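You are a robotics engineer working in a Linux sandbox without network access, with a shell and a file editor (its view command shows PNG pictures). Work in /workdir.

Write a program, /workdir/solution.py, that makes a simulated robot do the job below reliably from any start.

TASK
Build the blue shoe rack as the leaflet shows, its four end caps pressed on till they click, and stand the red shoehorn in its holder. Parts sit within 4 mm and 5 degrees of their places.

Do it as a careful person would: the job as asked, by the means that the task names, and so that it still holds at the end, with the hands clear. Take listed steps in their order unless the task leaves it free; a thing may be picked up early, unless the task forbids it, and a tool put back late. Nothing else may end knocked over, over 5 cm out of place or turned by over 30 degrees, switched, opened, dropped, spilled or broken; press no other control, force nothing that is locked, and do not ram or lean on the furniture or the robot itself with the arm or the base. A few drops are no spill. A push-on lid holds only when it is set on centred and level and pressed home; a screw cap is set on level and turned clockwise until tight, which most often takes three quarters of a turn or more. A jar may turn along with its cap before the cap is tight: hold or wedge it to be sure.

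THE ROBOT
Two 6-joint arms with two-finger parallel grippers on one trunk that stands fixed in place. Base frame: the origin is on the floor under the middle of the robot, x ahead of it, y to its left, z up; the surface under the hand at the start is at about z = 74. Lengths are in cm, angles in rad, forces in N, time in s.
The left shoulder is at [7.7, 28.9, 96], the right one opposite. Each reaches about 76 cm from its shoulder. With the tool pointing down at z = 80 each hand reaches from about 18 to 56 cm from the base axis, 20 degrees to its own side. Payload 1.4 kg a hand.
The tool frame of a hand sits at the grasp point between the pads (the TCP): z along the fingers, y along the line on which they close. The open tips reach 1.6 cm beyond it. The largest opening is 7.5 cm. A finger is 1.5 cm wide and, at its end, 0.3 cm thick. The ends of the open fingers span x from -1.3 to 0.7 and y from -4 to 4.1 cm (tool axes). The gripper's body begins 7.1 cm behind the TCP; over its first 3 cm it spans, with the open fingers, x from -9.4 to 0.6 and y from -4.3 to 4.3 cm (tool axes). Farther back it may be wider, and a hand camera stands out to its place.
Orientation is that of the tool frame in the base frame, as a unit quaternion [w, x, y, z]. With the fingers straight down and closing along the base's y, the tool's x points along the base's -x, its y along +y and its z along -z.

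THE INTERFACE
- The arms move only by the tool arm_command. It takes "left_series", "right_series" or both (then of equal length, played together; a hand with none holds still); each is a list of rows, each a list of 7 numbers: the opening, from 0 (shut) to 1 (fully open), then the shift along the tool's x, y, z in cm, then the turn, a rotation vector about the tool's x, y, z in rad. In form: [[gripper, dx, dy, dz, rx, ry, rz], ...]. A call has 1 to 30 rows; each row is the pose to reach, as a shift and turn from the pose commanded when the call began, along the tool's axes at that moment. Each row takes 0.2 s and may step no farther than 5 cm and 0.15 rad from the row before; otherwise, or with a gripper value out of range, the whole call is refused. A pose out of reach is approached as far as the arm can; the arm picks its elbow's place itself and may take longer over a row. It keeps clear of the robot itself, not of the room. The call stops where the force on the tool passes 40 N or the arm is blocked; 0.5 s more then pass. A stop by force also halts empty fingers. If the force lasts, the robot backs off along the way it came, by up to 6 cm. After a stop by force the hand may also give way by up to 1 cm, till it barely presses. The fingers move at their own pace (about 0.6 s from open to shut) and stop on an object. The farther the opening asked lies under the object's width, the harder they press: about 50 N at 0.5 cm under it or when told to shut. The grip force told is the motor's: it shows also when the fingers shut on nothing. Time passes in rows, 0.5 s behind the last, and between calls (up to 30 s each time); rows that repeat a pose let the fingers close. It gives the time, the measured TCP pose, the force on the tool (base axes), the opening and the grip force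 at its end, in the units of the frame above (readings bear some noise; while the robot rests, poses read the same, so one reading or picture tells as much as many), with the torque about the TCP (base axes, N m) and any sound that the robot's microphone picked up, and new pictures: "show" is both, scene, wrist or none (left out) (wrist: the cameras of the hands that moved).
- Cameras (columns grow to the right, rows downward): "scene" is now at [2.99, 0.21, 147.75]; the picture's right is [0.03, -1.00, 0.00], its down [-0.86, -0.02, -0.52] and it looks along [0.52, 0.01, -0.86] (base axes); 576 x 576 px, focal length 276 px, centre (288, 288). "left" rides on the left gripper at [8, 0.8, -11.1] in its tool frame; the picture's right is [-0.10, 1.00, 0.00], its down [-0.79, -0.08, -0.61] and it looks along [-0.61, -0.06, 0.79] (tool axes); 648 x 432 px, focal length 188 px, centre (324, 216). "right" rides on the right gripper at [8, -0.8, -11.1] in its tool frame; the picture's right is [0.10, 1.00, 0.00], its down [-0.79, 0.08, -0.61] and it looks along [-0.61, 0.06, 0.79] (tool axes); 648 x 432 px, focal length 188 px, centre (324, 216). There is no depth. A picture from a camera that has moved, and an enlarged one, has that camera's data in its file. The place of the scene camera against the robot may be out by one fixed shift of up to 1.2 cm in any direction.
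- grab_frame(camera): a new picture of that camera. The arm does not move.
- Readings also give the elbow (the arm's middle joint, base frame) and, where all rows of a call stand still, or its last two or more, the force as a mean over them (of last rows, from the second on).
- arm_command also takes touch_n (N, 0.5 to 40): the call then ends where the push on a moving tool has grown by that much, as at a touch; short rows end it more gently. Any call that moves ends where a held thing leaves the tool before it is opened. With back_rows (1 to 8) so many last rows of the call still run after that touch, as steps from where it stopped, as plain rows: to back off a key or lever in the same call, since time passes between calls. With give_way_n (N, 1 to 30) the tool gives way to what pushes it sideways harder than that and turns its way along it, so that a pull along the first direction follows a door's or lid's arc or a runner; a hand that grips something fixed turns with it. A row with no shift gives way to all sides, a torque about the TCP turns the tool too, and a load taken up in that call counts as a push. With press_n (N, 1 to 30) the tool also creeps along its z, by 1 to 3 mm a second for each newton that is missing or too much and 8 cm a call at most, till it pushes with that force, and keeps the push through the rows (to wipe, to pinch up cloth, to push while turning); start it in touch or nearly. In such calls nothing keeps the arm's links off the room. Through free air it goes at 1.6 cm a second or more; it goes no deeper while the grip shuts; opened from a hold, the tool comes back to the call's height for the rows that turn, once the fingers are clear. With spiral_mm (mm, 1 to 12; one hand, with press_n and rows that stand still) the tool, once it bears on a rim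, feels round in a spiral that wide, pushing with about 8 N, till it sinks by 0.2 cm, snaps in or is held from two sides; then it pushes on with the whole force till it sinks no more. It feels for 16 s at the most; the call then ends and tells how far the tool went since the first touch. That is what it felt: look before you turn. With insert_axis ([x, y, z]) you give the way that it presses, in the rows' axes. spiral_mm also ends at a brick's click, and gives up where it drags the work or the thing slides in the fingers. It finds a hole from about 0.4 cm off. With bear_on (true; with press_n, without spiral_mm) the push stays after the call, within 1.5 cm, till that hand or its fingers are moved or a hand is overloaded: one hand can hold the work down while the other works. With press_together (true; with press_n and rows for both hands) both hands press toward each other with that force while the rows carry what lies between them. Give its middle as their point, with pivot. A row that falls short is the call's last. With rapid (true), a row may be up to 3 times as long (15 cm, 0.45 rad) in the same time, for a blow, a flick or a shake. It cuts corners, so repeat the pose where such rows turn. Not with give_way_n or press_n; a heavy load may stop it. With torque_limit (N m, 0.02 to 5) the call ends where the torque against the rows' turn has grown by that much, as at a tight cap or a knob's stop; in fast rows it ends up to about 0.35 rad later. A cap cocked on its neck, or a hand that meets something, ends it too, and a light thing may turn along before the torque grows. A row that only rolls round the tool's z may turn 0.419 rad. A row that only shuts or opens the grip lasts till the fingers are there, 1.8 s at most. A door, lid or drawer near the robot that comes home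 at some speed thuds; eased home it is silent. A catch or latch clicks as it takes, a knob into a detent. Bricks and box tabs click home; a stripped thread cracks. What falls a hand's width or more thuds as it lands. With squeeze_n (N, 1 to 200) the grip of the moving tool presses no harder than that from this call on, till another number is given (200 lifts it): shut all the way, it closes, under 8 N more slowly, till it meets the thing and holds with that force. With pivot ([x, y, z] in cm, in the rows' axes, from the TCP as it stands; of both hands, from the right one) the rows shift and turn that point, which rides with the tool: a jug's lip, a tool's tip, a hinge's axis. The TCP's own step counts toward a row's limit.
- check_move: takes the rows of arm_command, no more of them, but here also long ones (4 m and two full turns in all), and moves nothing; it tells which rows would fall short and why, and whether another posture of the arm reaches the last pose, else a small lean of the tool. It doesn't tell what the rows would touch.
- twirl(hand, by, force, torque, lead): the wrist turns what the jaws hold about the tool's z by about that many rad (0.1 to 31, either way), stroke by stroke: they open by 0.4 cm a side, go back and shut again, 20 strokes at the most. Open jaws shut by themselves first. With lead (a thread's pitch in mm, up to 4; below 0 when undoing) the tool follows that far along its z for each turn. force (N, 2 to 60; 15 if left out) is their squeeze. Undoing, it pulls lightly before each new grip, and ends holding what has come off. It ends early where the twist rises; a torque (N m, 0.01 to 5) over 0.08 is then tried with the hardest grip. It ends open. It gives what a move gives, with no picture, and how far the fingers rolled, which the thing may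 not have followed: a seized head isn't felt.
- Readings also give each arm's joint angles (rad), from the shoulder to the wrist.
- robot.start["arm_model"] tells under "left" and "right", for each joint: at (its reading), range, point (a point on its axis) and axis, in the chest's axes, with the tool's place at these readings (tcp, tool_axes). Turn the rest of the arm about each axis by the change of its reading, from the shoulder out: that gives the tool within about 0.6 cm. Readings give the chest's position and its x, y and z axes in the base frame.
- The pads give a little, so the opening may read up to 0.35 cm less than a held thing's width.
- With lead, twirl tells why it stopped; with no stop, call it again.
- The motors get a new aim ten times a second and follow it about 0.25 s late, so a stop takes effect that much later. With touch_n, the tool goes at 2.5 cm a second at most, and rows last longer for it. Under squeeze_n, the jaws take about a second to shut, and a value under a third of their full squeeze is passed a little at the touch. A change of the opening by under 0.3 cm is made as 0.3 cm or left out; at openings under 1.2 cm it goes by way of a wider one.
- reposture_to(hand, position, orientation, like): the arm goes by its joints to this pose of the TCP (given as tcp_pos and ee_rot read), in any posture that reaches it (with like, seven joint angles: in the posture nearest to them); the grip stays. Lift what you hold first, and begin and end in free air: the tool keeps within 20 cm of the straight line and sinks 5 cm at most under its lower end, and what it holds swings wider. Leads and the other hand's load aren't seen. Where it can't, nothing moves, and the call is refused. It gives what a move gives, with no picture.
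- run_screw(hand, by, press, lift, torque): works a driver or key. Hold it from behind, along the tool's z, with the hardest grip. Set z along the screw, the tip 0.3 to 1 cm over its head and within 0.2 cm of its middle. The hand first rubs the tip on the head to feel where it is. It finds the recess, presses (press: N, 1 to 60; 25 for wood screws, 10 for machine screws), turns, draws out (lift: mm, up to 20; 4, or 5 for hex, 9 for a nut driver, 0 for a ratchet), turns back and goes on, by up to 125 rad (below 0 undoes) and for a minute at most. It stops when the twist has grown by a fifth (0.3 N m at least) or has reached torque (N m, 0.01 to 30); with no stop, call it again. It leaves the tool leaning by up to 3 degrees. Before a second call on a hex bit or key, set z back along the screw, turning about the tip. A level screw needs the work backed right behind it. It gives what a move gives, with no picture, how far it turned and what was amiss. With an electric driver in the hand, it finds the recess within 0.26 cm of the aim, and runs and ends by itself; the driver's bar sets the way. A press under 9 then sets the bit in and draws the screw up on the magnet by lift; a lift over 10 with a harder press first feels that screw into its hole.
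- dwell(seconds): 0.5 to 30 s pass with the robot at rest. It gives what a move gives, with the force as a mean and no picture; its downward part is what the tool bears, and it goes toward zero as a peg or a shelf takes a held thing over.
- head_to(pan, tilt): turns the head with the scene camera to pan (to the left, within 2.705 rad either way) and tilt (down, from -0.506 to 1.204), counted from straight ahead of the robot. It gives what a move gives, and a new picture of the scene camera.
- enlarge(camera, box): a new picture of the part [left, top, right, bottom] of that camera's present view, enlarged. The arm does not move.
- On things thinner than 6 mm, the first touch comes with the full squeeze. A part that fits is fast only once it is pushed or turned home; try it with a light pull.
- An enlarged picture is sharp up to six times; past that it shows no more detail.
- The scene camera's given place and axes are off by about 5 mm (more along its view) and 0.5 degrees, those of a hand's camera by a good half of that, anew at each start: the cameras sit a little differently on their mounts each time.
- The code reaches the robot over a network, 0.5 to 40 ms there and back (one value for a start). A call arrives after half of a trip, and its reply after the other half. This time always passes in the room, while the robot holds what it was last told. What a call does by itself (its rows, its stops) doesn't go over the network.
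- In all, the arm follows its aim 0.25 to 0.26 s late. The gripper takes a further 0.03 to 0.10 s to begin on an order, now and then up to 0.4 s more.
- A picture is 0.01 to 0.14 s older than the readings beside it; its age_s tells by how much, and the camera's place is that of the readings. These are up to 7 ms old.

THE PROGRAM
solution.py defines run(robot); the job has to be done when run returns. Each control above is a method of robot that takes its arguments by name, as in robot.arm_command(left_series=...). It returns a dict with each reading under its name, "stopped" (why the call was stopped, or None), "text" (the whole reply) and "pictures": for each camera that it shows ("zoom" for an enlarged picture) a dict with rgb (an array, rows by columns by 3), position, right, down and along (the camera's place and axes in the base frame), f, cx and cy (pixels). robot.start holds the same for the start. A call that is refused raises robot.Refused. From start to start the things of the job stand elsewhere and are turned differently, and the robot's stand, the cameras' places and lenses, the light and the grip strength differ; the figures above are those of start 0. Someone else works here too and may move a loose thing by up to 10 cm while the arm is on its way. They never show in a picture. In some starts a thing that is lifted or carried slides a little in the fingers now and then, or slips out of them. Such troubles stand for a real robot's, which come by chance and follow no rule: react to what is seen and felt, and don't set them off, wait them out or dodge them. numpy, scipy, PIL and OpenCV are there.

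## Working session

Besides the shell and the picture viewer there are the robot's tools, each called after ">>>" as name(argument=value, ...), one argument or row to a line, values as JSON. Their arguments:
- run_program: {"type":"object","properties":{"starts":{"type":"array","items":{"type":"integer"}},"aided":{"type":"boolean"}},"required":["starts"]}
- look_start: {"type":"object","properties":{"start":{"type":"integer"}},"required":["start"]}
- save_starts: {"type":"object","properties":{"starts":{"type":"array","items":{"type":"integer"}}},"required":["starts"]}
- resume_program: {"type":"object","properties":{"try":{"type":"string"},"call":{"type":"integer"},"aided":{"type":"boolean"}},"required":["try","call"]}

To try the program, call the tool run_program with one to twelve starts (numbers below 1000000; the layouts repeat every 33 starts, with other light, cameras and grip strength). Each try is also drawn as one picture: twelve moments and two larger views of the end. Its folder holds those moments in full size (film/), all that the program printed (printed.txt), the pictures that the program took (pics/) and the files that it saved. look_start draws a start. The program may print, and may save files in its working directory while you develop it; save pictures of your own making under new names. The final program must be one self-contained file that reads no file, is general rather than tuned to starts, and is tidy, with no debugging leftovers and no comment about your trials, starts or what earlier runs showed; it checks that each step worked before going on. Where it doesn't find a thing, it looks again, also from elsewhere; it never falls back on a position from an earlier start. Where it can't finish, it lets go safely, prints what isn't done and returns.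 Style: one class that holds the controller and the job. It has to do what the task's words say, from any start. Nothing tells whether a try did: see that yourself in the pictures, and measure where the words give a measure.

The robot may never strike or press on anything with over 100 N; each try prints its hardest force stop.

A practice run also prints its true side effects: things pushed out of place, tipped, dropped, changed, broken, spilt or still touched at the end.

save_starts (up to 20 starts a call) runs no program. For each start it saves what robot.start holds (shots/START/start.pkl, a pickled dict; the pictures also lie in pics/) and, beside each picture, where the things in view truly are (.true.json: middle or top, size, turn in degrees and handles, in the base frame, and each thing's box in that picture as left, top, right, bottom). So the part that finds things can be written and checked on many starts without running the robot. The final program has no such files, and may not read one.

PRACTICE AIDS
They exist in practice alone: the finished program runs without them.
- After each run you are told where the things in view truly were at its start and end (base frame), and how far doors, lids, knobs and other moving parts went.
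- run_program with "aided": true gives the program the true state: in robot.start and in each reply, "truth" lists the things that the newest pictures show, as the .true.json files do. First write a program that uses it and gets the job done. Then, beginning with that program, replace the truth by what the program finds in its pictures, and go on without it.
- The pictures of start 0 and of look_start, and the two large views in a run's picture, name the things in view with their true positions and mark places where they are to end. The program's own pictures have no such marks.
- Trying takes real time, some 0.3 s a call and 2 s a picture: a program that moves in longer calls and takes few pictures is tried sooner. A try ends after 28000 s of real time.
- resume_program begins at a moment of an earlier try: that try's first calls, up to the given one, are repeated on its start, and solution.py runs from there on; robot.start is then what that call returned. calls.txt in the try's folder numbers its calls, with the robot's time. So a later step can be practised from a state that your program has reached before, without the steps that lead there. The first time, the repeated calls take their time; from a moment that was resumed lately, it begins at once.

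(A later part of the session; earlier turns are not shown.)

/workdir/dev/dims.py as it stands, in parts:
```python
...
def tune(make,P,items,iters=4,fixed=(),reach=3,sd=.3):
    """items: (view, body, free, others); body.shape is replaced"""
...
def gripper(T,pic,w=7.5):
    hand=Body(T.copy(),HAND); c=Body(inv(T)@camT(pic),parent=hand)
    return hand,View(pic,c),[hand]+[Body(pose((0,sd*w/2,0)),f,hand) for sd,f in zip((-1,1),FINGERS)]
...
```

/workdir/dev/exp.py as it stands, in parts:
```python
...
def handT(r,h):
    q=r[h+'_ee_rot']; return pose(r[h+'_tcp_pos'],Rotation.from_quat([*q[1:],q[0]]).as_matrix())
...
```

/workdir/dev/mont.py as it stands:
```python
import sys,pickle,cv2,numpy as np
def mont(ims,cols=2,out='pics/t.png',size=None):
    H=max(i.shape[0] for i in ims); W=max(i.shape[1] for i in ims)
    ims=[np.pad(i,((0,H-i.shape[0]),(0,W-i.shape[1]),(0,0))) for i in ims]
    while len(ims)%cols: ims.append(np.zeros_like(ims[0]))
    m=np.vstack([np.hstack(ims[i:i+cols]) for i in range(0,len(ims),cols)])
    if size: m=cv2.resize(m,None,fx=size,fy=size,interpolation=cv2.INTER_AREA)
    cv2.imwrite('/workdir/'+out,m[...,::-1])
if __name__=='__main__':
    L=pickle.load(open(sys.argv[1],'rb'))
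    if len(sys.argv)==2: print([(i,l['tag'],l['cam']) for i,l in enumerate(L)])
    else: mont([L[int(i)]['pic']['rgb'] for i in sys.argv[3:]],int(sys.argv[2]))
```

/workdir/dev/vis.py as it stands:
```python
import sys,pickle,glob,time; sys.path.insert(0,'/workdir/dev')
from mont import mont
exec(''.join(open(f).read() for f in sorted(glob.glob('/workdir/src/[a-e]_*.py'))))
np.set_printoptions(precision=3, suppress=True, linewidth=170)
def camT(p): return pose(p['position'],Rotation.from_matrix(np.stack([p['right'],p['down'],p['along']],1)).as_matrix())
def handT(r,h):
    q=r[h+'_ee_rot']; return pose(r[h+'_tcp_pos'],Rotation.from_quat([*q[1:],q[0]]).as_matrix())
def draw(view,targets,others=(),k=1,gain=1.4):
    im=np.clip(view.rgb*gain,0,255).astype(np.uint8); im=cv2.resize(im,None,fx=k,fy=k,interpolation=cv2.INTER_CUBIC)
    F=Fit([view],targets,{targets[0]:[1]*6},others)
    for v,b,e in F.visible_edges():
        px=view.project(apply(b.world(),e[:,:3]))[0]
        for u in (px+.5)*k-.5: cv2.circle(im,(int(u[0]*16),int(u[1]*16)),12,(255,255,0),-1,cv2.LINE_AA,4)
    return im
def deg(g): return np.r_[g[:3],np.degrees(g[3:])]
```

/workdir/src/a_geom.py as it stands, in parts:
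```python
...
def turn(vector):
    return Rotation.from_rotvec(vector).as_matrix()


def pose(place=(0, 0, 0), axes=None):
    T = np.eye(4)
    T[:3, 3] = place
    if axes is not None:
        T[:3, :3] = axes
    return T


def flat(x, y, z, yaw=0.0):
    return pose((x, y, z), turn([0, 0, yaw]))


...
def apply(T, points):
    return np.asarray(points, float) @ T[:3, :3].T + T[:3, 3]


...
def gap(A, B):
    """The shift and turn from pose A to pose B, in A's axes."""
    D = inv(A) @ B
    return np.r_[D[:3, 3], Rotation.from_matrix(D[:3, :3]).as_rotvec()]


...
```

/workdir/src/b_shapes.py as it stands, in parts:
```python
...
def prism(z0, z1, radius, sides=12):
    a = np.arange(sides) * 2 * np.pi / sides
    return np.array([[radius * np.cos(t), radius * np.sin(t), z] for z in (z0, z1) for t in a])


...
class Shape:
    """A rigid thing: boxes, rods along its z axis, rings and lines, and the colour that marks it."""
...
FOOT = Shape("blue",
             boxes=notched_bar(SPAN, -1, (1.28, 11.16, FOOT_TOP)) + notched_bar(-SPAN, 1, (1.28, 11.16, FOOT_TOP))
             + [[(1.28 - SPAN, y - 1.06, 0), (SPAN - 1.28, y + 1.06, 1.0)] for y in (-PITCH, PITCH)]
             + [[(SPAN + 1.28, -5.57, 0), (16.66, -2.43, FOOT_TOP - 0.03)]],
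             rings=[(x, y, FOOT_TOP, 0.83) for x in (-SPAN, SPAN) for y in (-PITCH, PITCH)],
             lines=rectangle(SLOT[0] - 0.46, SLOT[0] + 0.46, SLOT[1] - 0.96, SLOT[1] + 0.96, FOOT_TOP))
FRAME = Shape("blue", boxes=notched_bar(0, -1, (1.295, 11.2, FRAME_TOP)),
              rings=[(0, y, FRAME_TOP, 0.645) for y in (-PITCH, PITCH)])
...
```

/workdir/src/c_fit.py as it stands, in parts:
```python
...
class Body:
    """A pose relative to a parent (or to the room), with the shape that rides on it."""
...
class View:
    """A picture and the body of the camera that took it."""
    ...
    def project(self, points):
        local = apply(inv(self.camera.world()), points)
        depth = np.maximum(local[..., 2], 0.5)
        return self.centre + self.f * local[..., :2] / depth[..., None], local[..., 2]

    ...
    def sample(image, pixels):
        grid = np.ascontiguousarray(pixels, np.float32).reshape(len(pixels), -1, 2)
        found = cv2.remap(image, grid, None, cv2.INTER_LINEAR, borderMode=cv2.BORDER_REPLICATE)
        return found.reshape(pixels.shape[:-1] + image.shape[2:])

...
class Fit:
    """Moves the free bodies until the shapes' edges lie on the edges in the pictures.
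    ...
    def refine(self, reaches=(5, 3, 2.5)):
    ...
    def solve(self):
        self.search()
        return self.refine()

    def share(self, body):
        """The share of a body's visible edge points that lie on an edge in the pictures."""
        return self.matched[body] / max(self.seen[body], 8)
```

```bash
cd /workdir && cat dev/dims.py dev/t4.py dev/t6.py && python3 dev/mont.py runs/008_start3/log.pkl && python3 dev/mont.py runs/008_start3/log.pkl 2 3 4 5 6 8 9 && cat shots/3/pics/*scene*.true.json | head -c 3500
```

```text
from vis import *
from scipy.spatial import cKDTree
def tune(make,P,items,iters=4,fixed=(),reach=3,sd=.3):
    """items: (view, body, free, others); body.shape is replaced"""
    names=[k for k in P if k not in fixed]
    for it in range(iters):
        S=make(**P); Sp=[make(**{**P,k:P[k]+.002}) for k in names]
        H=np.eye(len(names))/sd**2; g=np.zeros(len(names)); sh=[]
        for v,b,free,oth in items: b.shape=S
        for v,b,free,oth in items:
            F=Fit([v],[b],free,oth).refine((3,2)); sh.append(F.share(b))
            for _,_,e in F.visible_edges():
                px,n,d,M=F.linearise(v,b,e); J=np.einsum('ni,nik->nk',n,M); eye=apply(inv(b.world()),v.camera.world()[:3,3])
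                cols=[]
                for s in Sp:
                    o=s.outline(eye); dist,i=cKDTree(o[:,:3]).query(e[:,:3])
                    cols.append(np.where(dist<.02,((v.project(apply(b.world(),o[i,:3]))[0]-px)*n).sum(1)/.002,0))
                Jp=np.stack(cols,1); sc=v.f/d; wide=np.ceil(max(reach,.15*np.median(sc)))
                w,st=Fit.nearby_edges(v,px,n,wide); noise=np.hypot(.4,.025*sc)
                W=np.clip((st-.015)/.05,0,1)*(st/(st[:,:1]+1e-9))/(1+(w/(noise[:,None]*(4 if it<2 else 2)))**2)**2
                k=W.argmax(1); r=w[np.arange(len(k)),k]; W=W.max(1)/noise**2
                A=np.linalg.inv(J.T@(J*W[:,None])+np.diag(F.spread**-2.)); C=Jp.T@(J*W[:,None])
                H+=Jp.T@(Jp*W[:,None])-C@A@C.T; g+=Jp.T@(W*r)-C@A@(J.T@(W*r))
        d=np.linalg.solve(H,g)
        for k,x in zip(names,d): P[k]+=x
        print(it,round(np.mean(sh),3),{k:round(float(P[k]),3) for k in names},flush=True)
    return P
def bar(x,inward,h,w,dep,hw,back,L,n1,n2):
    N=(-n2,-n1,n1,n2); bk,fr=sorted((x-back*inward,x-hw*inward)),sorted((x-back*inward,x+hw*inward))
    ends=[-L]+[y+s*w/2 for y in N for s in(-1,1)]+[L]
    return [[(bk[0],-L,0),(bk[1],L,h)],[(fr[0],-L,0),(fr[1],L,h-dep)]]+[[(fr[0],a,h-dep),(fr[1],b,h)] for a,b in zip(ends[::2],ends[1::2])]
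def gripper(T,pic,w=7.5):
    hand=Body(T.copy(),HAND); c=Body(inv(T)@camT(pic),parent=hand)
    return hand,View(pic,c),[hand]+[Body(pose((0,sd*w/2,0)),f,hand) for sd,f in zip((-1,1),FINGERS)]
if __name__=='__main__':
    def foot(span,pitch,h,w,dep,hw,back,L,n1,n2,cy,cw,ch,cz,h0,h1,hx,hz,r,sx,sy,sw,sl):
        return Shape('blue',boxes=bar(span,-1,h,w,dep,hw,back,L,n1,n2)+bar(-span,1,h,w,dep,hw,back,L,n1,n2)+[[(hw-span,y-cw,cz),(span-hw,y+cw,ch)] for y in(-cy,cy)]+[[(span+hw,h0,0),(hx,h1,hz)]],
            rings=[(x,y,h,r) for x in(-span,span) for y in(-pitch,pitch)],lines=rectangle(sx-sw,sx+sw,sy-sl,sy+sl,hz+.01))
    P=dict(span=13.55,pitch=9.83,h=3.6,w=1.45,dep=1.3,hw=1.3,back=0.,L=11.2,n1=2.01,n2=6.02,cy=9.83,cw=1.1,ch=1.2,cz=0.,h0=-5.58,h1=-2.42,hx=16.7,hz=3.5,r=.88,sx=15.8,sy=-4.,sw=.5,sl=1.01)
    out=pickle.load(open('dev/cal.pkl','rb')); items=[]; fitems=[]
    for s in(1,3):
        L=pickle.load(open(f'runs/007_start{s}/log.pkl','rb')); tr=[t for t in L[0]['truth'] if 'foot' in t['name']][0]
        b=Body(flat(*tr['centre'][:2],74,np.radians(tr['yaw']))@pose((-0.92,0,0)),FOOT)
        for l,d in list(zip([l for l in L if l['tag']=='cal'],out[s]))[::3]:
            hand,v,oth=gripper(d['read'],l['pic']); hand.T=d['true'].copy(); items.append((v,b,{hand:[1,1,1,.1,.1,.1]},oth))
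        for l in L[:3]:
            c=Body(camT(l['pic'])); v=View(l['pic'],c); Fit([v],[b],{c:[1,1,1,.01,.01,.01]}).solve(); items.append((v,b,{c:[1,1,1,.01,.01,.01]},[]))
    L=pickle.load(open('runs/005_start3/log.pkl','rb'))
    for i,zs in((8,(9,10)),(11,(12,13))):
        hand,v,oth=gripper(handT(L[i]['read'],'right'),L[i]['pic']); Fit([v],[b],{hand:[.7]*3+[.05]*3},oth).solve()
        for z in zs:
            c=Body(v.camera.world()); items.append((View(L[z]['pic'],c),b,{c:[.05]*3+[.003]*3},[]))
    tune(foot,P,items,6,fixed=('L',))
    def frame(pitch,h,w,dep,hw,back,L,n1,n2,r): return Shape('blue',boxes=bar(0,-1,h,w,dep,hw,back,L,n1,n2),rings=[(0,y,h,r) for y in(-pitch,pitch)])
    items=[]
    for i,T in((3,flat(58.5,-2.6,74,np.radians(175))),(4,flat(52.7,-23.1,74,np.radians(91))),(1,flat(52.7,-23.1,74,np.radians(91))),(16,flat(58.5,-2.6,74,np.radians(175))),(18,flat(52.7,-23.1,74,np.radians(91)))):
        c=Body(camT(L[i]['pic'])); v=View(L[i]['pic'],c); b=Body(T,FRAME); k=.01 if i<5 else .05
        F=Fit([v],[b],{c:[1,1,1,k,k,k]}).solve(); print(F.share(b)); items.append((v,b,{c:[1,1,1,k,k,k]},[]))
    tune(frame,dict(pitch=9.83,h=2.6,w=1.38,dep=1.3,hw=1.3,back=0.,L=11.2,n1=2.01,n2=6.02,r=.66),items,4,fixed=('L',))
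from vis import *
out=pickle.load(open('dev/cal.pkl','rb')); AM=pickle.load(open('shots/0/start.pkl','rb'))['arm_model']
def twist(T,p,a): return np.r_[T[:3,:3].T@np.cross(a,T[:3,3]-p),T[:3,:3].T@a]
def basis(K,q,F,qp):
    T,P,A=K.links(q); J=np.stack([twist(T,p,a) for p,a in zip(P,A)],1)
    ms=[(1.5,(P[1]+P[2])/2),(1.,(P[2]+P[3])/2),(.45,P[3]),(.4,P[4]),(.7,apply(T,[-4.4,0,-10]))]
    first=[0,0,1,2,3,4]
    tau=np.array([sum(A[j]@np.cross(p-P[j],[0,0,-9.8*m])/100 for m,p in ms[first[j]:]) for j in range(6)])
    base=np.stack([np.r_[T[:3,:3].T@e,0,0,0] for e in np.eye(3)]+[twist(T,np.array([40,0,76]),e) for e in np.eye(3)],1)
    fr=np.array([A[j]@np.cross(T[:3,3]-P[j],F)/100 for j in range(6)])
    links=np.stack([np.r_[T[:3,:3].T@unit(P[j+1]-P[j]),0,0,0] for j in (1,2)],1)
    return dict(off=J,tool=np.eye(6),base=base,flex=(J*tau)[:,1:],sign=(J*np.tanh(tau/.05))[:,3:],fr=(J*np.tanh(fr/.5))[:,:3],links=links,dir=J*np.tanh((q-qp)/.03),gain=J*(q-[.5,.5,1.2,.8,1.57,0]))
w=np.array([1,1,1,17,17,17.])
for s in out:
  for h in('left','right'):
    K=Kinematics(h,AM[h]); D=[d for d in out[s] if d['h']==h]
    B=[basis(K,K.inverse(d['read'])[0],d['F'],K.inverse(p['read'])[0]) for p,d in zip(D,D[1:])]; y=np.array([gap(d['read'],d['true']) for d in D[1:]])
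    print(s,h)
    for keys in (['tool','base','off'],['tool','base','off','flex'],['tool','base','off','flex','dir'],['tool','base','off','flex','dir','gain'],['tool','base','off','flex','dir','links']):
        A=np.concatenate([np.hstack([b[k] for k in keys])*w[:,None] for b in B]); Y=(y*w).ravel()
        sd=np.concatenate([{'tool':[.4]*3+[.04]*3,'base':[.5]*3+[.02]*3,'off':[.04]*6,'flex':[.02]*5,'sign':[.01]*3,'fr':[.01]*3,'links':[.2]*2,'dir':[.01]*6,'gain':[.01]*6}[k] for k in keys])
        th=np.linalg.solve(A.T@A/.05**2+np.diag(sd**-2.),A.T@Y/.05**2); r=(Y-A@th).reshape(-1,6)/w
        print('  ',keys[-1],deg(r.std(0)), np.round(np.degrees(th[-B[0][keys[-1]].shape[1]:]),2))
        if keys[-1]=='flex': print('       tool',deg(th[:6]),'off',np.degrees(th[12:18]))
from dims import *
L=pickle.load(open('runs/005_start3/log.pkl','rb'))
foot=Body(flat(37.3,-3.9,74,np.radians(-84))@pose((-0.92,0,0)),FOOT)
fr=[Body(flat(52.7,-23.1,74,np.radians(91)),FRAME),Body(flat(58.5,-2.6,74,np.radians(175)),FRAME)]
cam=Body(camT(L[0]['pic'])); V=[View(L[i]['pic'],cam) for i in range(7)]
Fit(V[:1],[foot],{cam:[1,1,1,.01,.01,.01]}).solve()
F=Fit(V[:5],[foot]+fr,{cam:[1,1,1,.01,.01,.01],foot:[0,0,0,0,0,.01],fr[0]:[.1,.1,0,0,0,.01],fr[1]:[.1,.1,0,0,0,.01]}).refine(); print(deg(gap(camT(L[0]['pic']),cam.T)))
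W={}
for i,zs in((17,(18,)),(19,(20,)),(8,()),(11,())):
    hand,v,oth=gripper(handT(L[i]['read'],'right'),L[i]['pic']); F=Fit([v],[foot]+fr,{hand:[.7]*3+[.05]*3},oth).solve(); print([F.share(b) for b in F.targets]); W[i]=(v,hand,oth)
    for z in zs: W[z]=(View(L[z]['pic'],v.camera),hand,oth)
def rect(v,T,xr,yr,k):
    X,Y=np.meshgrid(np.arange(xr[0],xr[1],1/k),np.arange(yr[1],yr[0],-1/k))
    im=np.clip(View.sample(v.rgb,v.project(apply(T,np.stack([X,Y,0*X],-1)))[0])*1.5,0,255).astype(np.uint8)
    for x in range(xr[0],xr[1]+1):
        for y in range(yr[0],yr[1]+1): cv2.circle(im,((x-xr[0])*k,(yr[1]-y)*k),3 if x%5==0 and y%5==0 else 1,(255,255,0),-1)
    return im
if __name__=='__main__':
    a=rect(V[6],flat(49.95,31.95,76,np.radians(-1)),(-15,15),(-15,15),30)
    S=flat(53.8,-30.8,74,np.radians(-11))
    side=S@pose((0,0,0),turn([np.pi/2,0,0]))
    b=rect(V[5],side,(-14,14),(0,21),30)
    c=rect(W[8][0],side,(-14,0),(0,21),30)
    mont([a,b,c],3,size=.75)
[(0, 'tray', 'left'), (1, 'tray', 'left'), (2, 'tray', 'left'), (3, 'stand', 'left'), (4, 'stand', 'left'), (5, 'stand', 'left'), (6, 'cap', 'right'), (7, 'cap', 'right'), (8, 'horn', 'left'), (9, 'horn', 'left'), (10, 'horn', 'left'), (11, 'horn', 'right'), (12, 'horn', 'right')]
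{"time_s": 0.0, "things": [{"name": "blue rack foot", "centre": [37.3, -3.9, 75.8], "size": [31.5, 22.4, 3.6], "yaw": -84.0, "tilt": 0, "foot_top_z": [74.0, 77.6], "box": [244, 257, 362, 343]}, {"name": "steel rail", "centre": [50.1, 42.8, 76.0], "size": [26.7, 1.3, 1.3], "yaw": -1.0, "tilt": 0, "foot_top_z": [75.4, 76.7], "box": [133, 223, 160, 298]}, {"name": "steel rail", "centre": [50.1, 39.7, 76.0], "size": [26.7, 1.3, 1.3], "yaw": -1.0, "tilt": 0, "foot_top_z": [75.4, 76.7], "box": [144, 223, 170, 299]}, {"name": "steel rail", "centre": [50.0, 36.6, 76.0], "size": [26.7, 1.3, 1.3], "yaw": -1.0, "tilt": 0, "foot_top_z": [75.4, 76.7], "box": [155, 223, 179, 299]}, {"name": "steel rail", "centre": [50.0, 33.5, 76.0], "size": [26.7, 1.3, 1.3], "yaw": -1.0, "tilt": 0, "foot_top_z": [75.4, 76.7], "box": [166, 224, 188, 299]}, {"name": "steel rail", "centre": [49.9, 30.4, 76.0], "size": [26.7, 1.3, 1.3], "yaw": -1.0, "tilt": 0, "foot_top_z": [75.4, 76.7], "box": [177, 224, 198, 299]}, {"name": "steel rail", "centre": [49.9, 27.3, 76.0], "size": [26.7, 1.3, 1.3], "yaw": -1.0, "tilt": 0, "foot_top_z": [75.4, 76.7], "box": [188, 224, 207, 299]}, {"name": "steel rail", "centre": [49.9, 24.2, 76.0], "size": [26.7, 1.3, 1.3], "yaw": -1.0, "tilt": 0, "foot_top_z": [75.4, 76.7], "box": [199, 224, 217, 300]}, {"name": "steel rail", "centre": [49.8, 21.1, 76.0], "size": [26.7, 1.3, 1.3], "yaw": -1.0, "tilt": 0, "foot_top_z": [75.4, 76.7], "box": [210, 224, 226, 300]}, {"name": "grey rack post", "centre": [49.2, -29.9, 84.1], "size": [1.6, 1.6, 19.1], "yaw": -101.0, "tilt": 0, "foot_top_z": [74.6, 93.7], "box": [385, 221, 412, 263]}, {"name": "grey rack post", "centre": [53.8, -30.8, 84.1], "size": [1.6, 1.6, 19.1], "yaw": -101.0, "tilt": 0, "foot_top_z": [74.6, 93.7], "box": [386,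 207, 412, 250]}, {"name": "grey rack post", "centre": [58.5, -31.7, 84.1], "size": [1.6, 1.6, 19.1], "yaw": -101.0, "tilt": 0, "foot_top_z": [74.6, 93.7], "box": [386, 194, 411, 238]}, {"name": "grey rack post", "centre": [63.1, -32.6, 84.1], "size": [1.6, 1.6, 19.1], "yaw": -101.0, "tilt": 0, "foot_top_z": [74.6, 93.7], "box": [387, 182, 411, 227]}, {"name": "blue side frame", "centre": [52.7, -23.1, 75.3], "size": [2.6, 22.4, 2.6], "yaw": -89.0, "tilt": 0, "foot_top_z": [74.0, 76.6], "box": [353, 223, 373, 288]}, {"name": "blue side frame", "centre": [58.5, -2.6, 75.3], "size": [2.6, 22.4, 2.6], "yaw": -5.0, "tilt": 0, "foot_top_z": [74.0, 76.6], "box": [261, 230, 332, 247]}, {"name": "red shoehorn", "centre": [44.5, -29.5, 82.1], "size": [1.0, 3.9, 15.0], "yaw": -101.0, "tilt": 3, "foot_top_z": [74.6, 89.6], "box": [386, 245, 408, 277]}]}
```

View /workdir/pics/t.png

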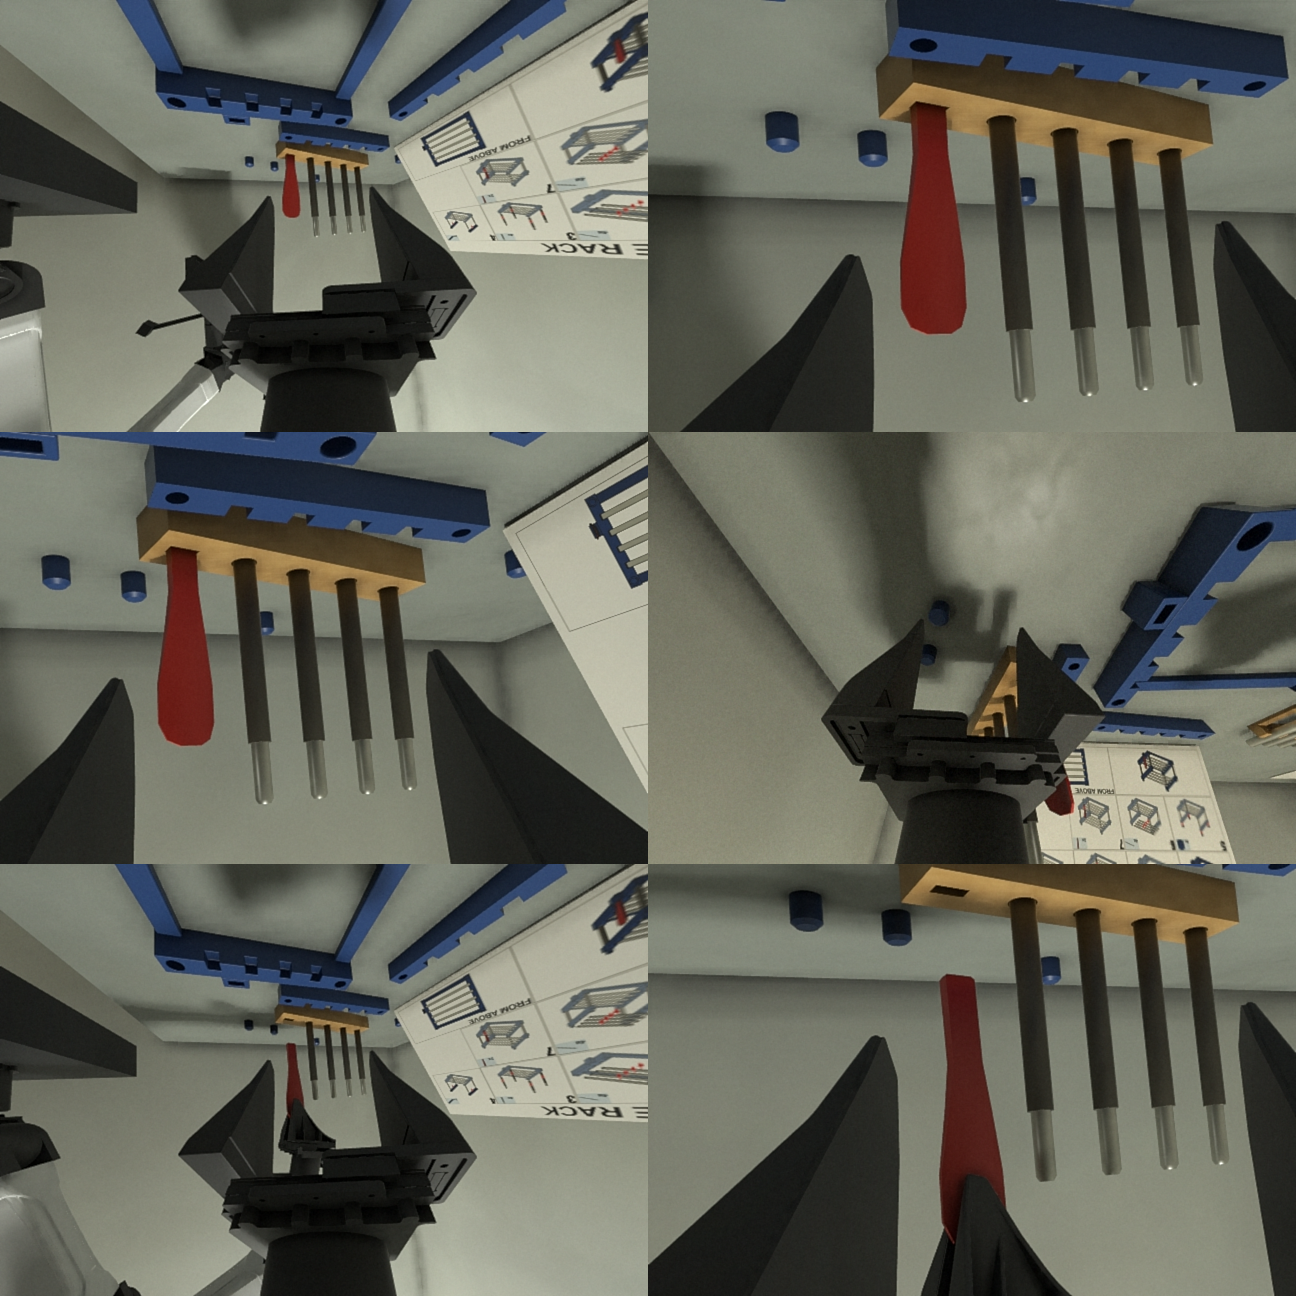

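View /workdir/start0/pics/000_scene.png

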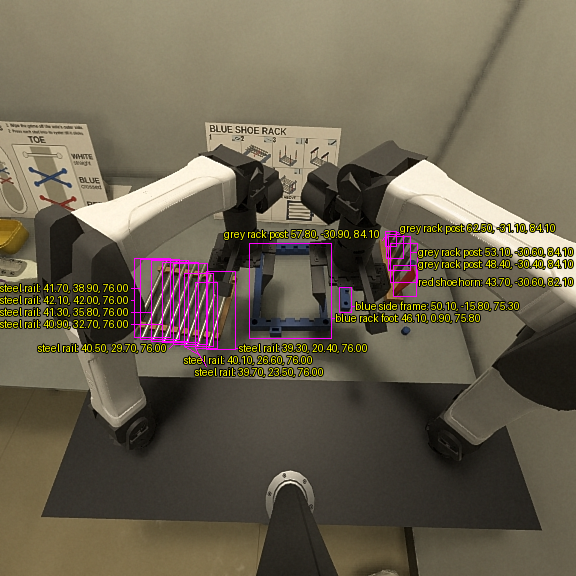

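```bash
cd /workdir && cat > dev/t7.py <<'E'
from dims import *
L=pickle.load(open('runs/008_start3/log.pkl','rb'))
foot=Body(flat(37.3,-3.9,74,np.radians(-84))@pose((-0.92,0,0)),FOOT)
fr=[Body(flat(52.7,-23.1,74,np.radians(91)),FRAME),Body(flat(58.5,-2.6,74,np.radians(175)),FRAME)]
def POSTS(r=.8,rp=.6,sh=15.,L=19.1,ch=.25,rt=.4): return Shape('grey',rods=[(0,sh,r),(sh,L-ch,rp)],rings=[(0,0,sh,r),(0,0,L,rt)])
S=flat(53.83,-30.8,74,np.radians(-11))
posts=[Body(S@pose((x,0,.6)),POSTS()) for x in(-4.7,0,4.7,9.4)]
W={}
for i,zs in((3,(4,5)),(8,(9,10)),(6,(7,))):
    h=L[i]['cam']
    hand,v,oth=gripper(handT(L[i]['read'],h),L[i]['pic']); F=Fit([v],[foot]+fr,{hand:[.7]*3+[.05]*3},oth).solve(); print([F.share(b) for b in F.targets]); W[i]=(v,hand,oth)
    for z in zs: W[z]=(View(L[z]['pic'],v.camera),hand,oth)
    if i!=6:
        F=Fit([v]+[W[z][0] for z in zs],[foot]+fr+posts,{hand:[.2]*3+[.01]*3},oth).refine(); print([F.share(b) for b in F.targets])
def rect(v,T,xr,yr,k):
    X,Y=np.meshgrid(np.arange(xr[0],xr[1],1/k),np.arange(yr[1],yr[0],-1/k))
    im=np.clip(View.sample(v.rgb,v.project(apply(T,np.stack([X,Y,0*X],-1)))[0])*1.5,0,255).astype(np.uint8)
    for x in range(xr[0],xr[1]+1):
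        for y in range(yr[0],yr[1]+1): cv2.circle(im,((x-xr[0])*k,(yr[1]-y)*k),3 if x%5==0 and y%5==0 else 1,(255,255,0),-1)
    return im
if __name__=='__main__':
    print([t for t in L[4]['truth'] if 'horn' in t['name'] or 'cap' in t['name']])
    side=S@pose((0,0,0),turn([np.pi/2,0,0]))
    a=rect(W[4][0],side,(-13,-1),(0,21),45)
    b=rect(W[9][0],side,(-13,-1),(0,21),45)
    c=rect(W[9][0],S@pose((0,0,2.6)),(-13,-1),(-6,6),45)
    mont([a,b,c],3)
E
python3 dev/t7.py; python3 - <<'E'
import pickle
L=pickle.load(open('/workdir/runs/008_start3/log.pkl','rb'))
for i in (6,9,11): print([ (t['name'],t['centre'],t['size'],t['yaw'],t['tilt']) for t in L[i]['truth'] if 'horn' in t['name'] or 'cap' in t['name'] or 'stand' in t['name']])
E
```

```text
[0.9387144992526159, 0.9153605015673981, 0.9778761061946902]
[0.9188846641318125, 0.964818763326226, 0.9253112033195021, 0.9066666666666666, 0.9078947368421053, 0.906318082788671, 0.8933333333333333]
[0.9414414414414415, 0.9184952978056427, 0.9776785714285714]
[0.9414414414414415, 0.9331395348837209, 0.9598214285714286, 0.24154589371980675, 0.36682242990654207, 0.8891752577319587, 0.5533333333333333]
[0.9299847792998478, 0.6842105263157895, 0.9204545454545454]
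[{'name': 'red shoehorn', 'centre': [44.5, -29.5, 82.1], 'size': [1.0, 3.9, 15.0], 'yaw': -101.0, 'tilt': 3, 'foot_top_z': [74.6, 89.6]}]
[('red shoehorn', [44.7, -28.8, 82.1], [1.0, 3.9, 15.0], -101.0, 3)]
[('red shoehorn', [44.7, -29.8, 89.3], [1.0, 3.9, 15.0], -103.0, 2)]
[('red shoehorn', [44.7, -29.8, 89.3], [1.0, 3.9, 15.0], -103.0, 2)]
```

View /workdir/pics/t.png

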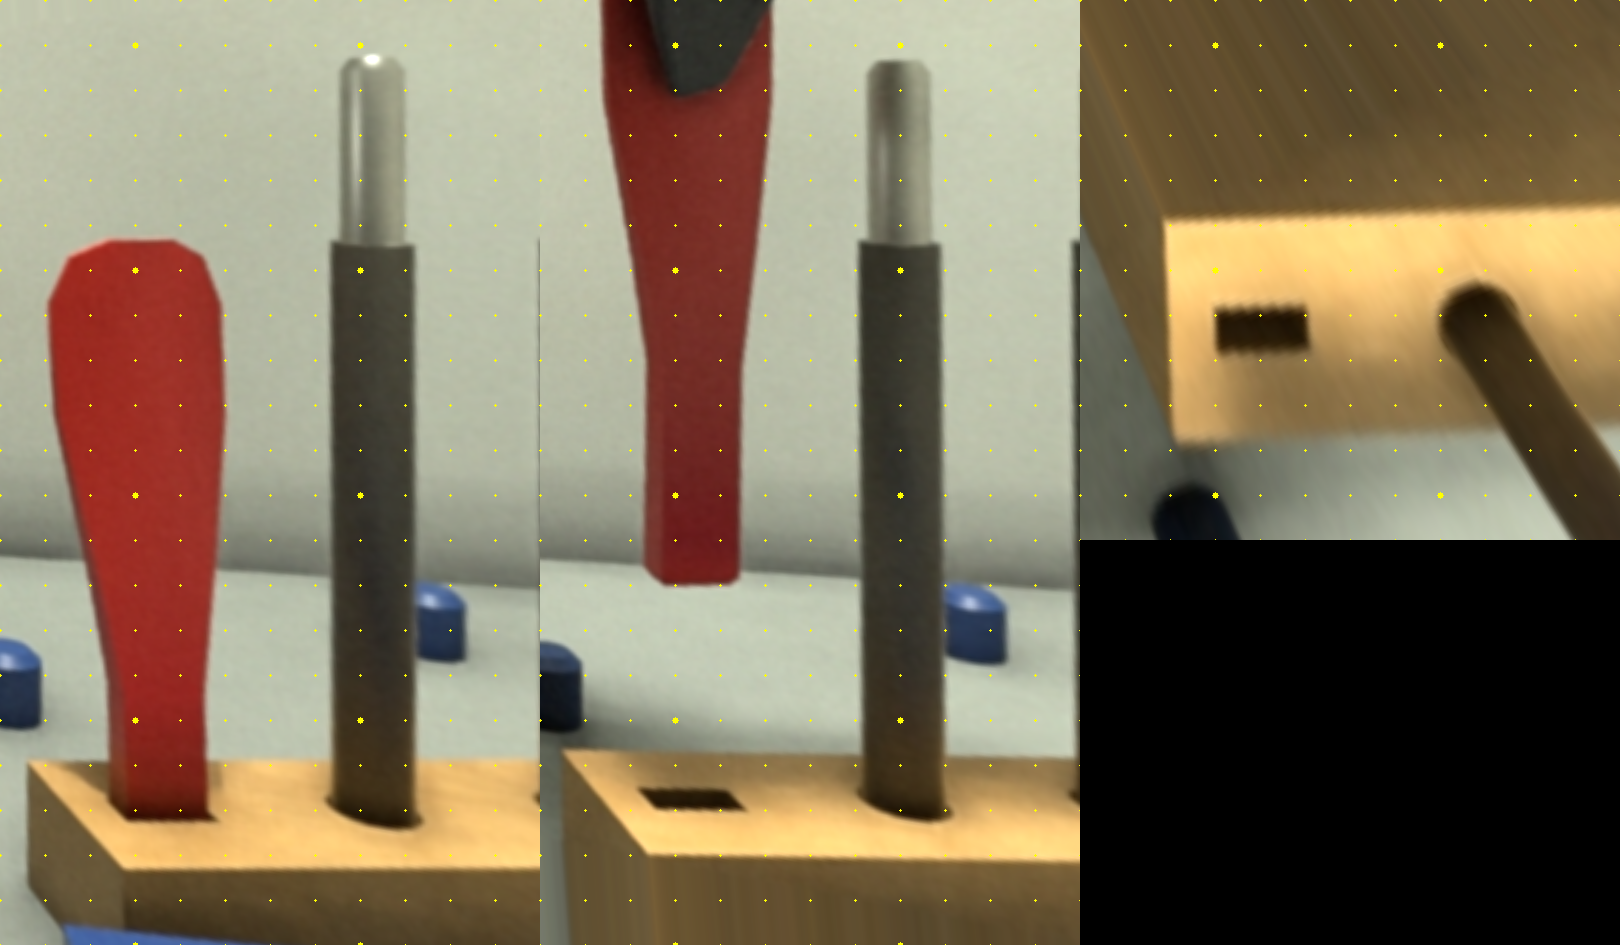

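```bash
cd /workdir && cat > dev/t8.py <<'E'
from t7 import *
def STANDS(L=11.8,w=2.3,h=3.1,x0=-9.4): return Shape('wood',boxes=[[(-L,-w,0),(L,w,h)]])
def HORNS(t=.4,w0=.87,z1=5.,w2=1.87,z2=11.,w3=1.87,z3=13.6,w4=1.5,z4=14.6,w5=.75,z5=15.):
    side=[(w0,0),(w0,z1),(w2,z2),(w3,z3),(w4,z4),(w5,z5)]; loop=side+[(-y,z) for y,z in side[::-1]]
    lines=[((x,*a),(x,*b)) for x in(-t,t) for a,b in zip(loop,loop[1:]+loop[:1])]+[((-t,y,0),(t,y,0)) for y in(-w0,w0)]
    return Shape('red',lines=lines,solids=[[(x,s*y,z) for x in(-t,t) for s in(-1,1) for y,z in part] for part in(side[:2],side[1:])])
def CAPS(r=1.,h=2.1,h1=1.75,r1=.6): return Shape('blue',rods=[(0,h1,r)],rings=[(0,0,0,r),(0,0,h1,r),(0,0,h,r1)],solids=[np.vstack([prism(0,h1,.97*r),prism(0,h,.97*r1)])],spacing=.15)
if __name__=='__main__':
    tiny=[.02]*3+[.001]*3
    stand=Body(S.copy(),STANDS())
    import t6
    Vs=[W[3][0],W[4][0],W[5][0],t6.V[5],t6.W[8][0]]
    F=Fit(Vs[1:4],[stand],{stand:[.3,.3,0,0,0,.02]},posts+fr).solve(); print(F.share(stand),deg(gap(S,stand.T)))
    tune(STANDS,dict(L=11.8,w=2.3,h=3.1),[(v,stand,{stand:[.02,.02,0,0,0,.001]},posts+fr) for v in Vs[1:4]],4,reach=6)
    tune(POSTS,dict(r=.8,rp=.6,sh=15.,L=19.1,ch=.25,rt=.4),[(W[k][0],p,{p:[.2,.2,0.01,.02,.02,0]},[stand]+posts) for p in posts for k in(4,5)],4,fixed=('ch',))
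    horn=Body(S@pose((-9.4,0,.6),turn([0,0,np.pi/2])),HORNS())
    F=Fit([W[4][0],W[5][0]],[horn],{horn:[.1,.1,.01,.03,.05,.03]},[stand]+posts).solve(); print(F.share(horn))
    h2=Body(flat(44.7,-29.8,81.8,np.radians(-103)),HORNS())
    F=Fit([W[9][0],W[10][0]],[h2],{h2:[.5,.5,.2,.03,.05,.03]},[stand]+posts).solve(); print(F.share(h2))
    tune(HORNS,dict(t=.4,w0=.87,z1=5.,w2=1.87,z2=11.,w3=1.87,z3=13.6,w4=1.5,z4=14.6,w5=.75,z5=15.),[(W[k][0],horn,{horn:[.1,.1,.01,.03,.05,.03]},[stand]+posts) for k in(4,5)]+[(W[k][0],h2,{h2:[.1,.1,.1,.03,.05,.03]},[stand]+posts) for k in(9,10)],4)
    caps=[Body(flat(x,y,74),CAPS()) for x,y in((37.5,-39.2),(43.6,-41))]
    for c in caps:
        F=Fit([W[4][0],W[7][0]],[c],{c:[.5,.5,0,0,0,0]}).solve(); print(F.share(c),c.T[:3,3])
    tune(CAPS,dict(r=1.,h=2.1,h1=1.75,r1=.6),[(W[k][0],c,{c:[.1,.1,.01,0,0,0]},W[k][2]) for c in caps for k in(4,5,7)],4)
    mont([draw(W[4][0],[stand,horn]+posts+caps,fr),draw(W[9][0],[h2]),draw(W[7][0],caps),draw(t6.V[5],[stand,horn]+posts,fr)[:432],L[11]['pic']['rgb'],L[12]['pic']['rgb']],2)
E
python3 dev/t8.py
```

```text
[0.9387144992526159, 0.9153605015673981, 0.9778761061946902]
[0.9188846641318125, 0.964818763326226, 0.9253112033195021, 0.9066666666666666, 0.9078947368421053, 0.906318082788671, 0.8933333333333333]
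[0.9414414414414415, 0.9184952978056427, 0.9776785714285714]
[0.9414414414414415, 0.9331395348837209, 0.9598214285714286, 0.24154589371980675, 0.36682242990654207, 0.8891752577319587, 0.5533333333333333]
[0.9299847792998478, 0.6842105263157895, 0.9204545454545454]
[0.375 0.432 1.25  0.154 0.111 0.084]
[0.9358490566037736, 0.8317073170731707, 0.9558011049723757]
[0.9607843137254902, 0.8068965517241379, 0.984472049689441]
[0.9417555373256767, 0.9620253164556962, 0.9423076923076923]
[0.928495197438634, 0.9180327868852459, 0.375]
0.5856697819314641 [-0.41   0.101 -0.    -0.    -0.    -0.039]
0 0.593 {'L': 11.804, 'w': 2.36, 'h': 3.009}
1 0.816 {'L': 11.82, 'w': 2.386, 'h': 2.985}
2 0.832 {'L': 11.841, 'w': 2.398, 'h': 2.972}
3 0.831 {'L': 11.855, 'w': 2.401, 'h': 2.965}
0 0.981 {'r': 0.778, 'rp': 0.612, 'sh': 14.975, 'L': 19.112, 'rt': 0.373}
1 0.988 {'r': 0.778, 'rp': 0.611, 'sh': 14.97, 'L': 19.125, 'rt': 0.377}
2 0.989 {'r': 0.778, 'rp': 0.611, 'sh': 14.969, 'L': 19.137, 'rt': 0.386}
3 0.993 {'r': 0.778, 'rp': 0.611, 'sh': 14.968, 'L': 19.144, 'rt': 0.371}
0.6444444444444445
0.6904761904761905
0 0.681 {'t': 0.381, 'w0': 0.881, 'z1': 5.026, 'w2': 1.811, 'z2': 11.038, 'w3': 1.844, 'z3': 13.684, 'w4': 1.477, 'z4': 14.579, 'w5': 0.79, 'z5': 14.972}
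1 0.77 {'t': 0.377, 'w0': 0.886, 'z1': 4.936, 'w2': 1.773, 'z2': 11.014, 'w3': 1.802, 'z3': 13.71, 'w4': 1.489, 'z4': 14.547, 'w5': 0.715, 'z5': 14.97}
2 0.794 {'t': 0.383, 'w0': 0.885, 'z1': 4.924, 'w2': 1.771, 'z2': 11.067, 'w3': 1.785, 'z3': 13.693, 'w4': 1.463, 'z4': 14.595, 'w5': 0.673, 'z5': 14.974}
3 0.781 {'t': 0.389, 'w0': 0.882, 'z1': 4.925, 'w2': 1.761, 'z2': 11.08, 'w3': 1.774, 'z3': 13.656, 'w4': 1.47, 'z4': 14.597, 'w5': 0.673, 'z5': 14.975}
0.6282051282051282 [ 37.382 -38.954  74.   ]
0.8439306358381503 [ 43.692 -40.985  74.   ]
0 0.821 {'r': 1.005, 'h': 2.081, 'h1': 1.76, 'r1': 0.677}
1 0.894 {'r': 1.001, 'h': 2.078, 'h1': 1.762, 'r1': 0.696}
2 0.866 {'r': 1.003, 'h': 2.079, 'h1': 1.765, 'r1': 0.695}
3 0.866 {'r': 1.003, 'h': 2.079, 'h1': 1.765, 'r1': 0.695}
```

View /workdir/pics/t.png

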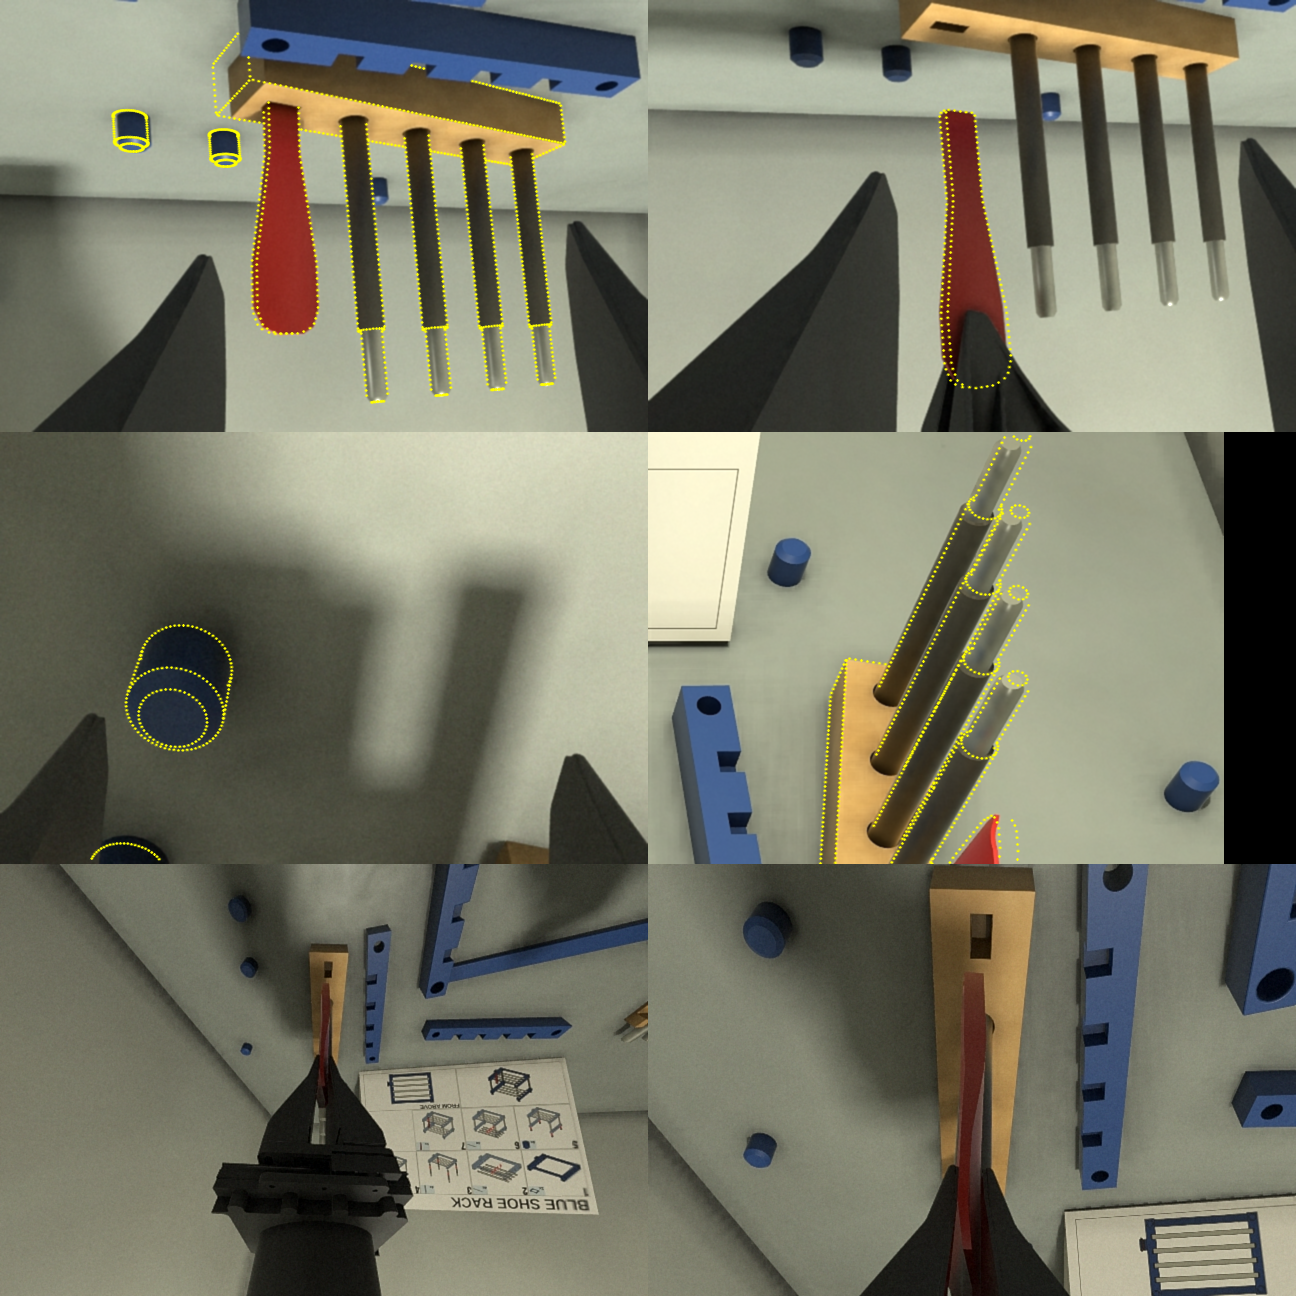

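```bash
cd /workdir && ls runs/002_start1/pics runs/003_start1/pics | head -60; python3 - <<'E'
import json,glob
for s in range(20):
    f=glob.glob(f'/workdir/shots/{s}/pics/*scene*.true.json')[0]
    T=json.load(open(f))['things']
    print(s,[(t['name'][:8],t['centre'][:2],t['yaw']) for t in T if 'horn' in t['name'] or 'foot' in t['name'] or 'frame' in t['name']])
E
```

```text
runs/002_start1/pics:
000_left.json
000_left.png
000_right.json
000_right.png
000_scene.json
000_scene.png

runs/003_start1/pics:
000_left.json
000_left.png
000_right.json
000_right.png
000_scene.json
000_scene.png
001_zoom.json
001_zoom.png
002_zoom.json
002_zoom.png
003_zoom.json
003_zoom.png
004_zoom.json
004_zoom.png
005_zoom.json
005_zoom.png
006_zoom.json
006_zoom.png
007_zoom.json
007_zoom.png
008_zoom.json
008_zoom.png
0 [('blue rac', [46.1, 0.9], -179.0), ('blue sid', [50.1, -15.8], -92.0), ('blue sid', [65.4, -23.2], -98.0), ('red shoe', [43.7, -30.6], -93.0)]
1 [('blue rac', [56.3, -7.3], -89.0), ('blue sid', [52.6, -27.0], -94.0), ('blue sid', [28.1, -19.7], -10.0), ('red shoe', [44.1, -45.5], -93.0)]
2 [('blue rac', [41.6, -4.2], 99.0), ('blue sid', [60.0, -7.8], -178.0), ('blue sid', [53.7, -23.6], 93.0), ('red shoe', [41.6, -41.2], -87.0)]
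3 [('blue rac', [37.3, -3.9], -84.0), ('blue sid', [52.7, -23.1], -89.0), ('blue sid', [58.5, -2.6], -5.0), ('red shoe', [44.5, -29.5], -101.0)]
4 [('blue rac', [42.8, 6.9], -95.0), ('blue sid', [61.5, -39.2], -76.0), ('blue sid', [56.1, -16.7], 95.0), ('red shoe', [45.9, -26.8], -81.0)]
5 [('blue rac', [45.3, 4.0], -164.0), ('blue sid', [41.4, -15.5], 93.0), ('blue sid', [48.2, -20.1], 92.0), ('red shoe', [42.6, -33.9], -91.0)]
6 [('blue rac', [50.9, 3.0], -102.0), ('blue sid', [33.3, -6.4], -180.0), ('blue sid', [53.5, -23.2], 102.0), ('red shoe', [32.6, -32.8], -93.0)]
7 [('blue rac', [43.8, 2.2], -25.0), ('blue sid', [65.5, -29.5], 166.0), ('blue sid', [35.5, -24.7], 87.0), ('red shoe', [38.4, -31.3], -93.0)]
8 [('blue rac', [55.9, 8.8], -88.0), ('blue sid', [50.2, -10.7], -88.0), ('blue sid', [50.9, -15.6], 92.0), ('red shoe', [54.6, -26.5], -85.0)]
9 [('blue rac', [48.3, 2.9], -92.0), ('blue sid', [45.9, -19.0], -97.0), ('blue sid', [52.8, -26.0], 86.0), ('red shoe', [51.3, -34.5], -93.0)]
10 [('blue rac', [52.1, 2.7], -176.0), ('blue sid', [52.9, -12.5], 96.0), ('blue sid', [64.9, -20.7], 88.0), ('red shoe', [37.7, -30.9], -87.0)]
11 [('blue rac', [52.6, -2.8], 94.0), ('blue sid', [50.8, -23.1], 98.0), ('red shoe', [46.0, -31.9], -85.0)]
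12 [('blue rac', [38.7, 7.6], -9.0), ('blue sid', [54.7, -13.8], -89.0), ('blue sid', [31.5, -23.7], 19.0), ('red shoe', [44.8, -31.4], -82.0)]
13 [('blue rac', [49.7, 1.1], -96.0), ('blue sid', [54.2, -18.7], -92.0), ('blue sid', [51.3, -23.3], 91.0), ('red shoe', [38.8, -30.8], -93.0)]
14 [('blue rac', [54.4, 2.6], -92.0), ('blue sid', [52.7, -18.3], -89.0), ('blue sid', [35.5, -25.3], -99.0), ('red shoe', [43.8, -35.4], -85.0)]
15 [('blue rac', [52.1, 12.9], -86.0), ('blue sid', [29.8, 0.7], -19.0), ('blue sid', [54.3, -11.5], -115.0), ('red shoe', [46.6, -23.5], -87.0)]
16 [('blue rac', [36.8, 3.8], 85.0), ('blue sid', [51.9, -17.3], -87.0), ('blue sid', [48.6, -24.1], 102.0), ('red shoe', [50.4, -33.8], -79.0)]
17 [('blue rac', [47.7, 2.0], -178.0), ('blue sid', [24.0, -27.7], 17.0), ('blue sid', [43.0, -20.9], 124.0), ('red shoe', [43.7, -33.9], -82.0)]
18 [('blue rac', [43.9, 9.2], -1.0), ('blue sid', [34.4, -11.0], 83.0), ('blue sid', [43.4, -21.3], 92.0), ('red shoe', [39.3, -27.9], -99.0)]
19 [('blue rac', [47.5, 1.7], 10.0), ('blue sid', [60.2, -17.9], -102.0), ('blue sid', [53.2, -26.7], 95.0), ('red shoe', [41.1, -33.5], -85.0)]
```

```bash
cd /workdir && python3 - <<'E'
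import cv2,sys,numpy as np
sys.path.insert(0,'dev')
from mont import mont
mont([cv2.imread(f'runs/003_start1/pics/00{i}_zoom.png')[...,::-1] for i in range(1,7)],3,size=.8)
E
```

```text
(no output)
```

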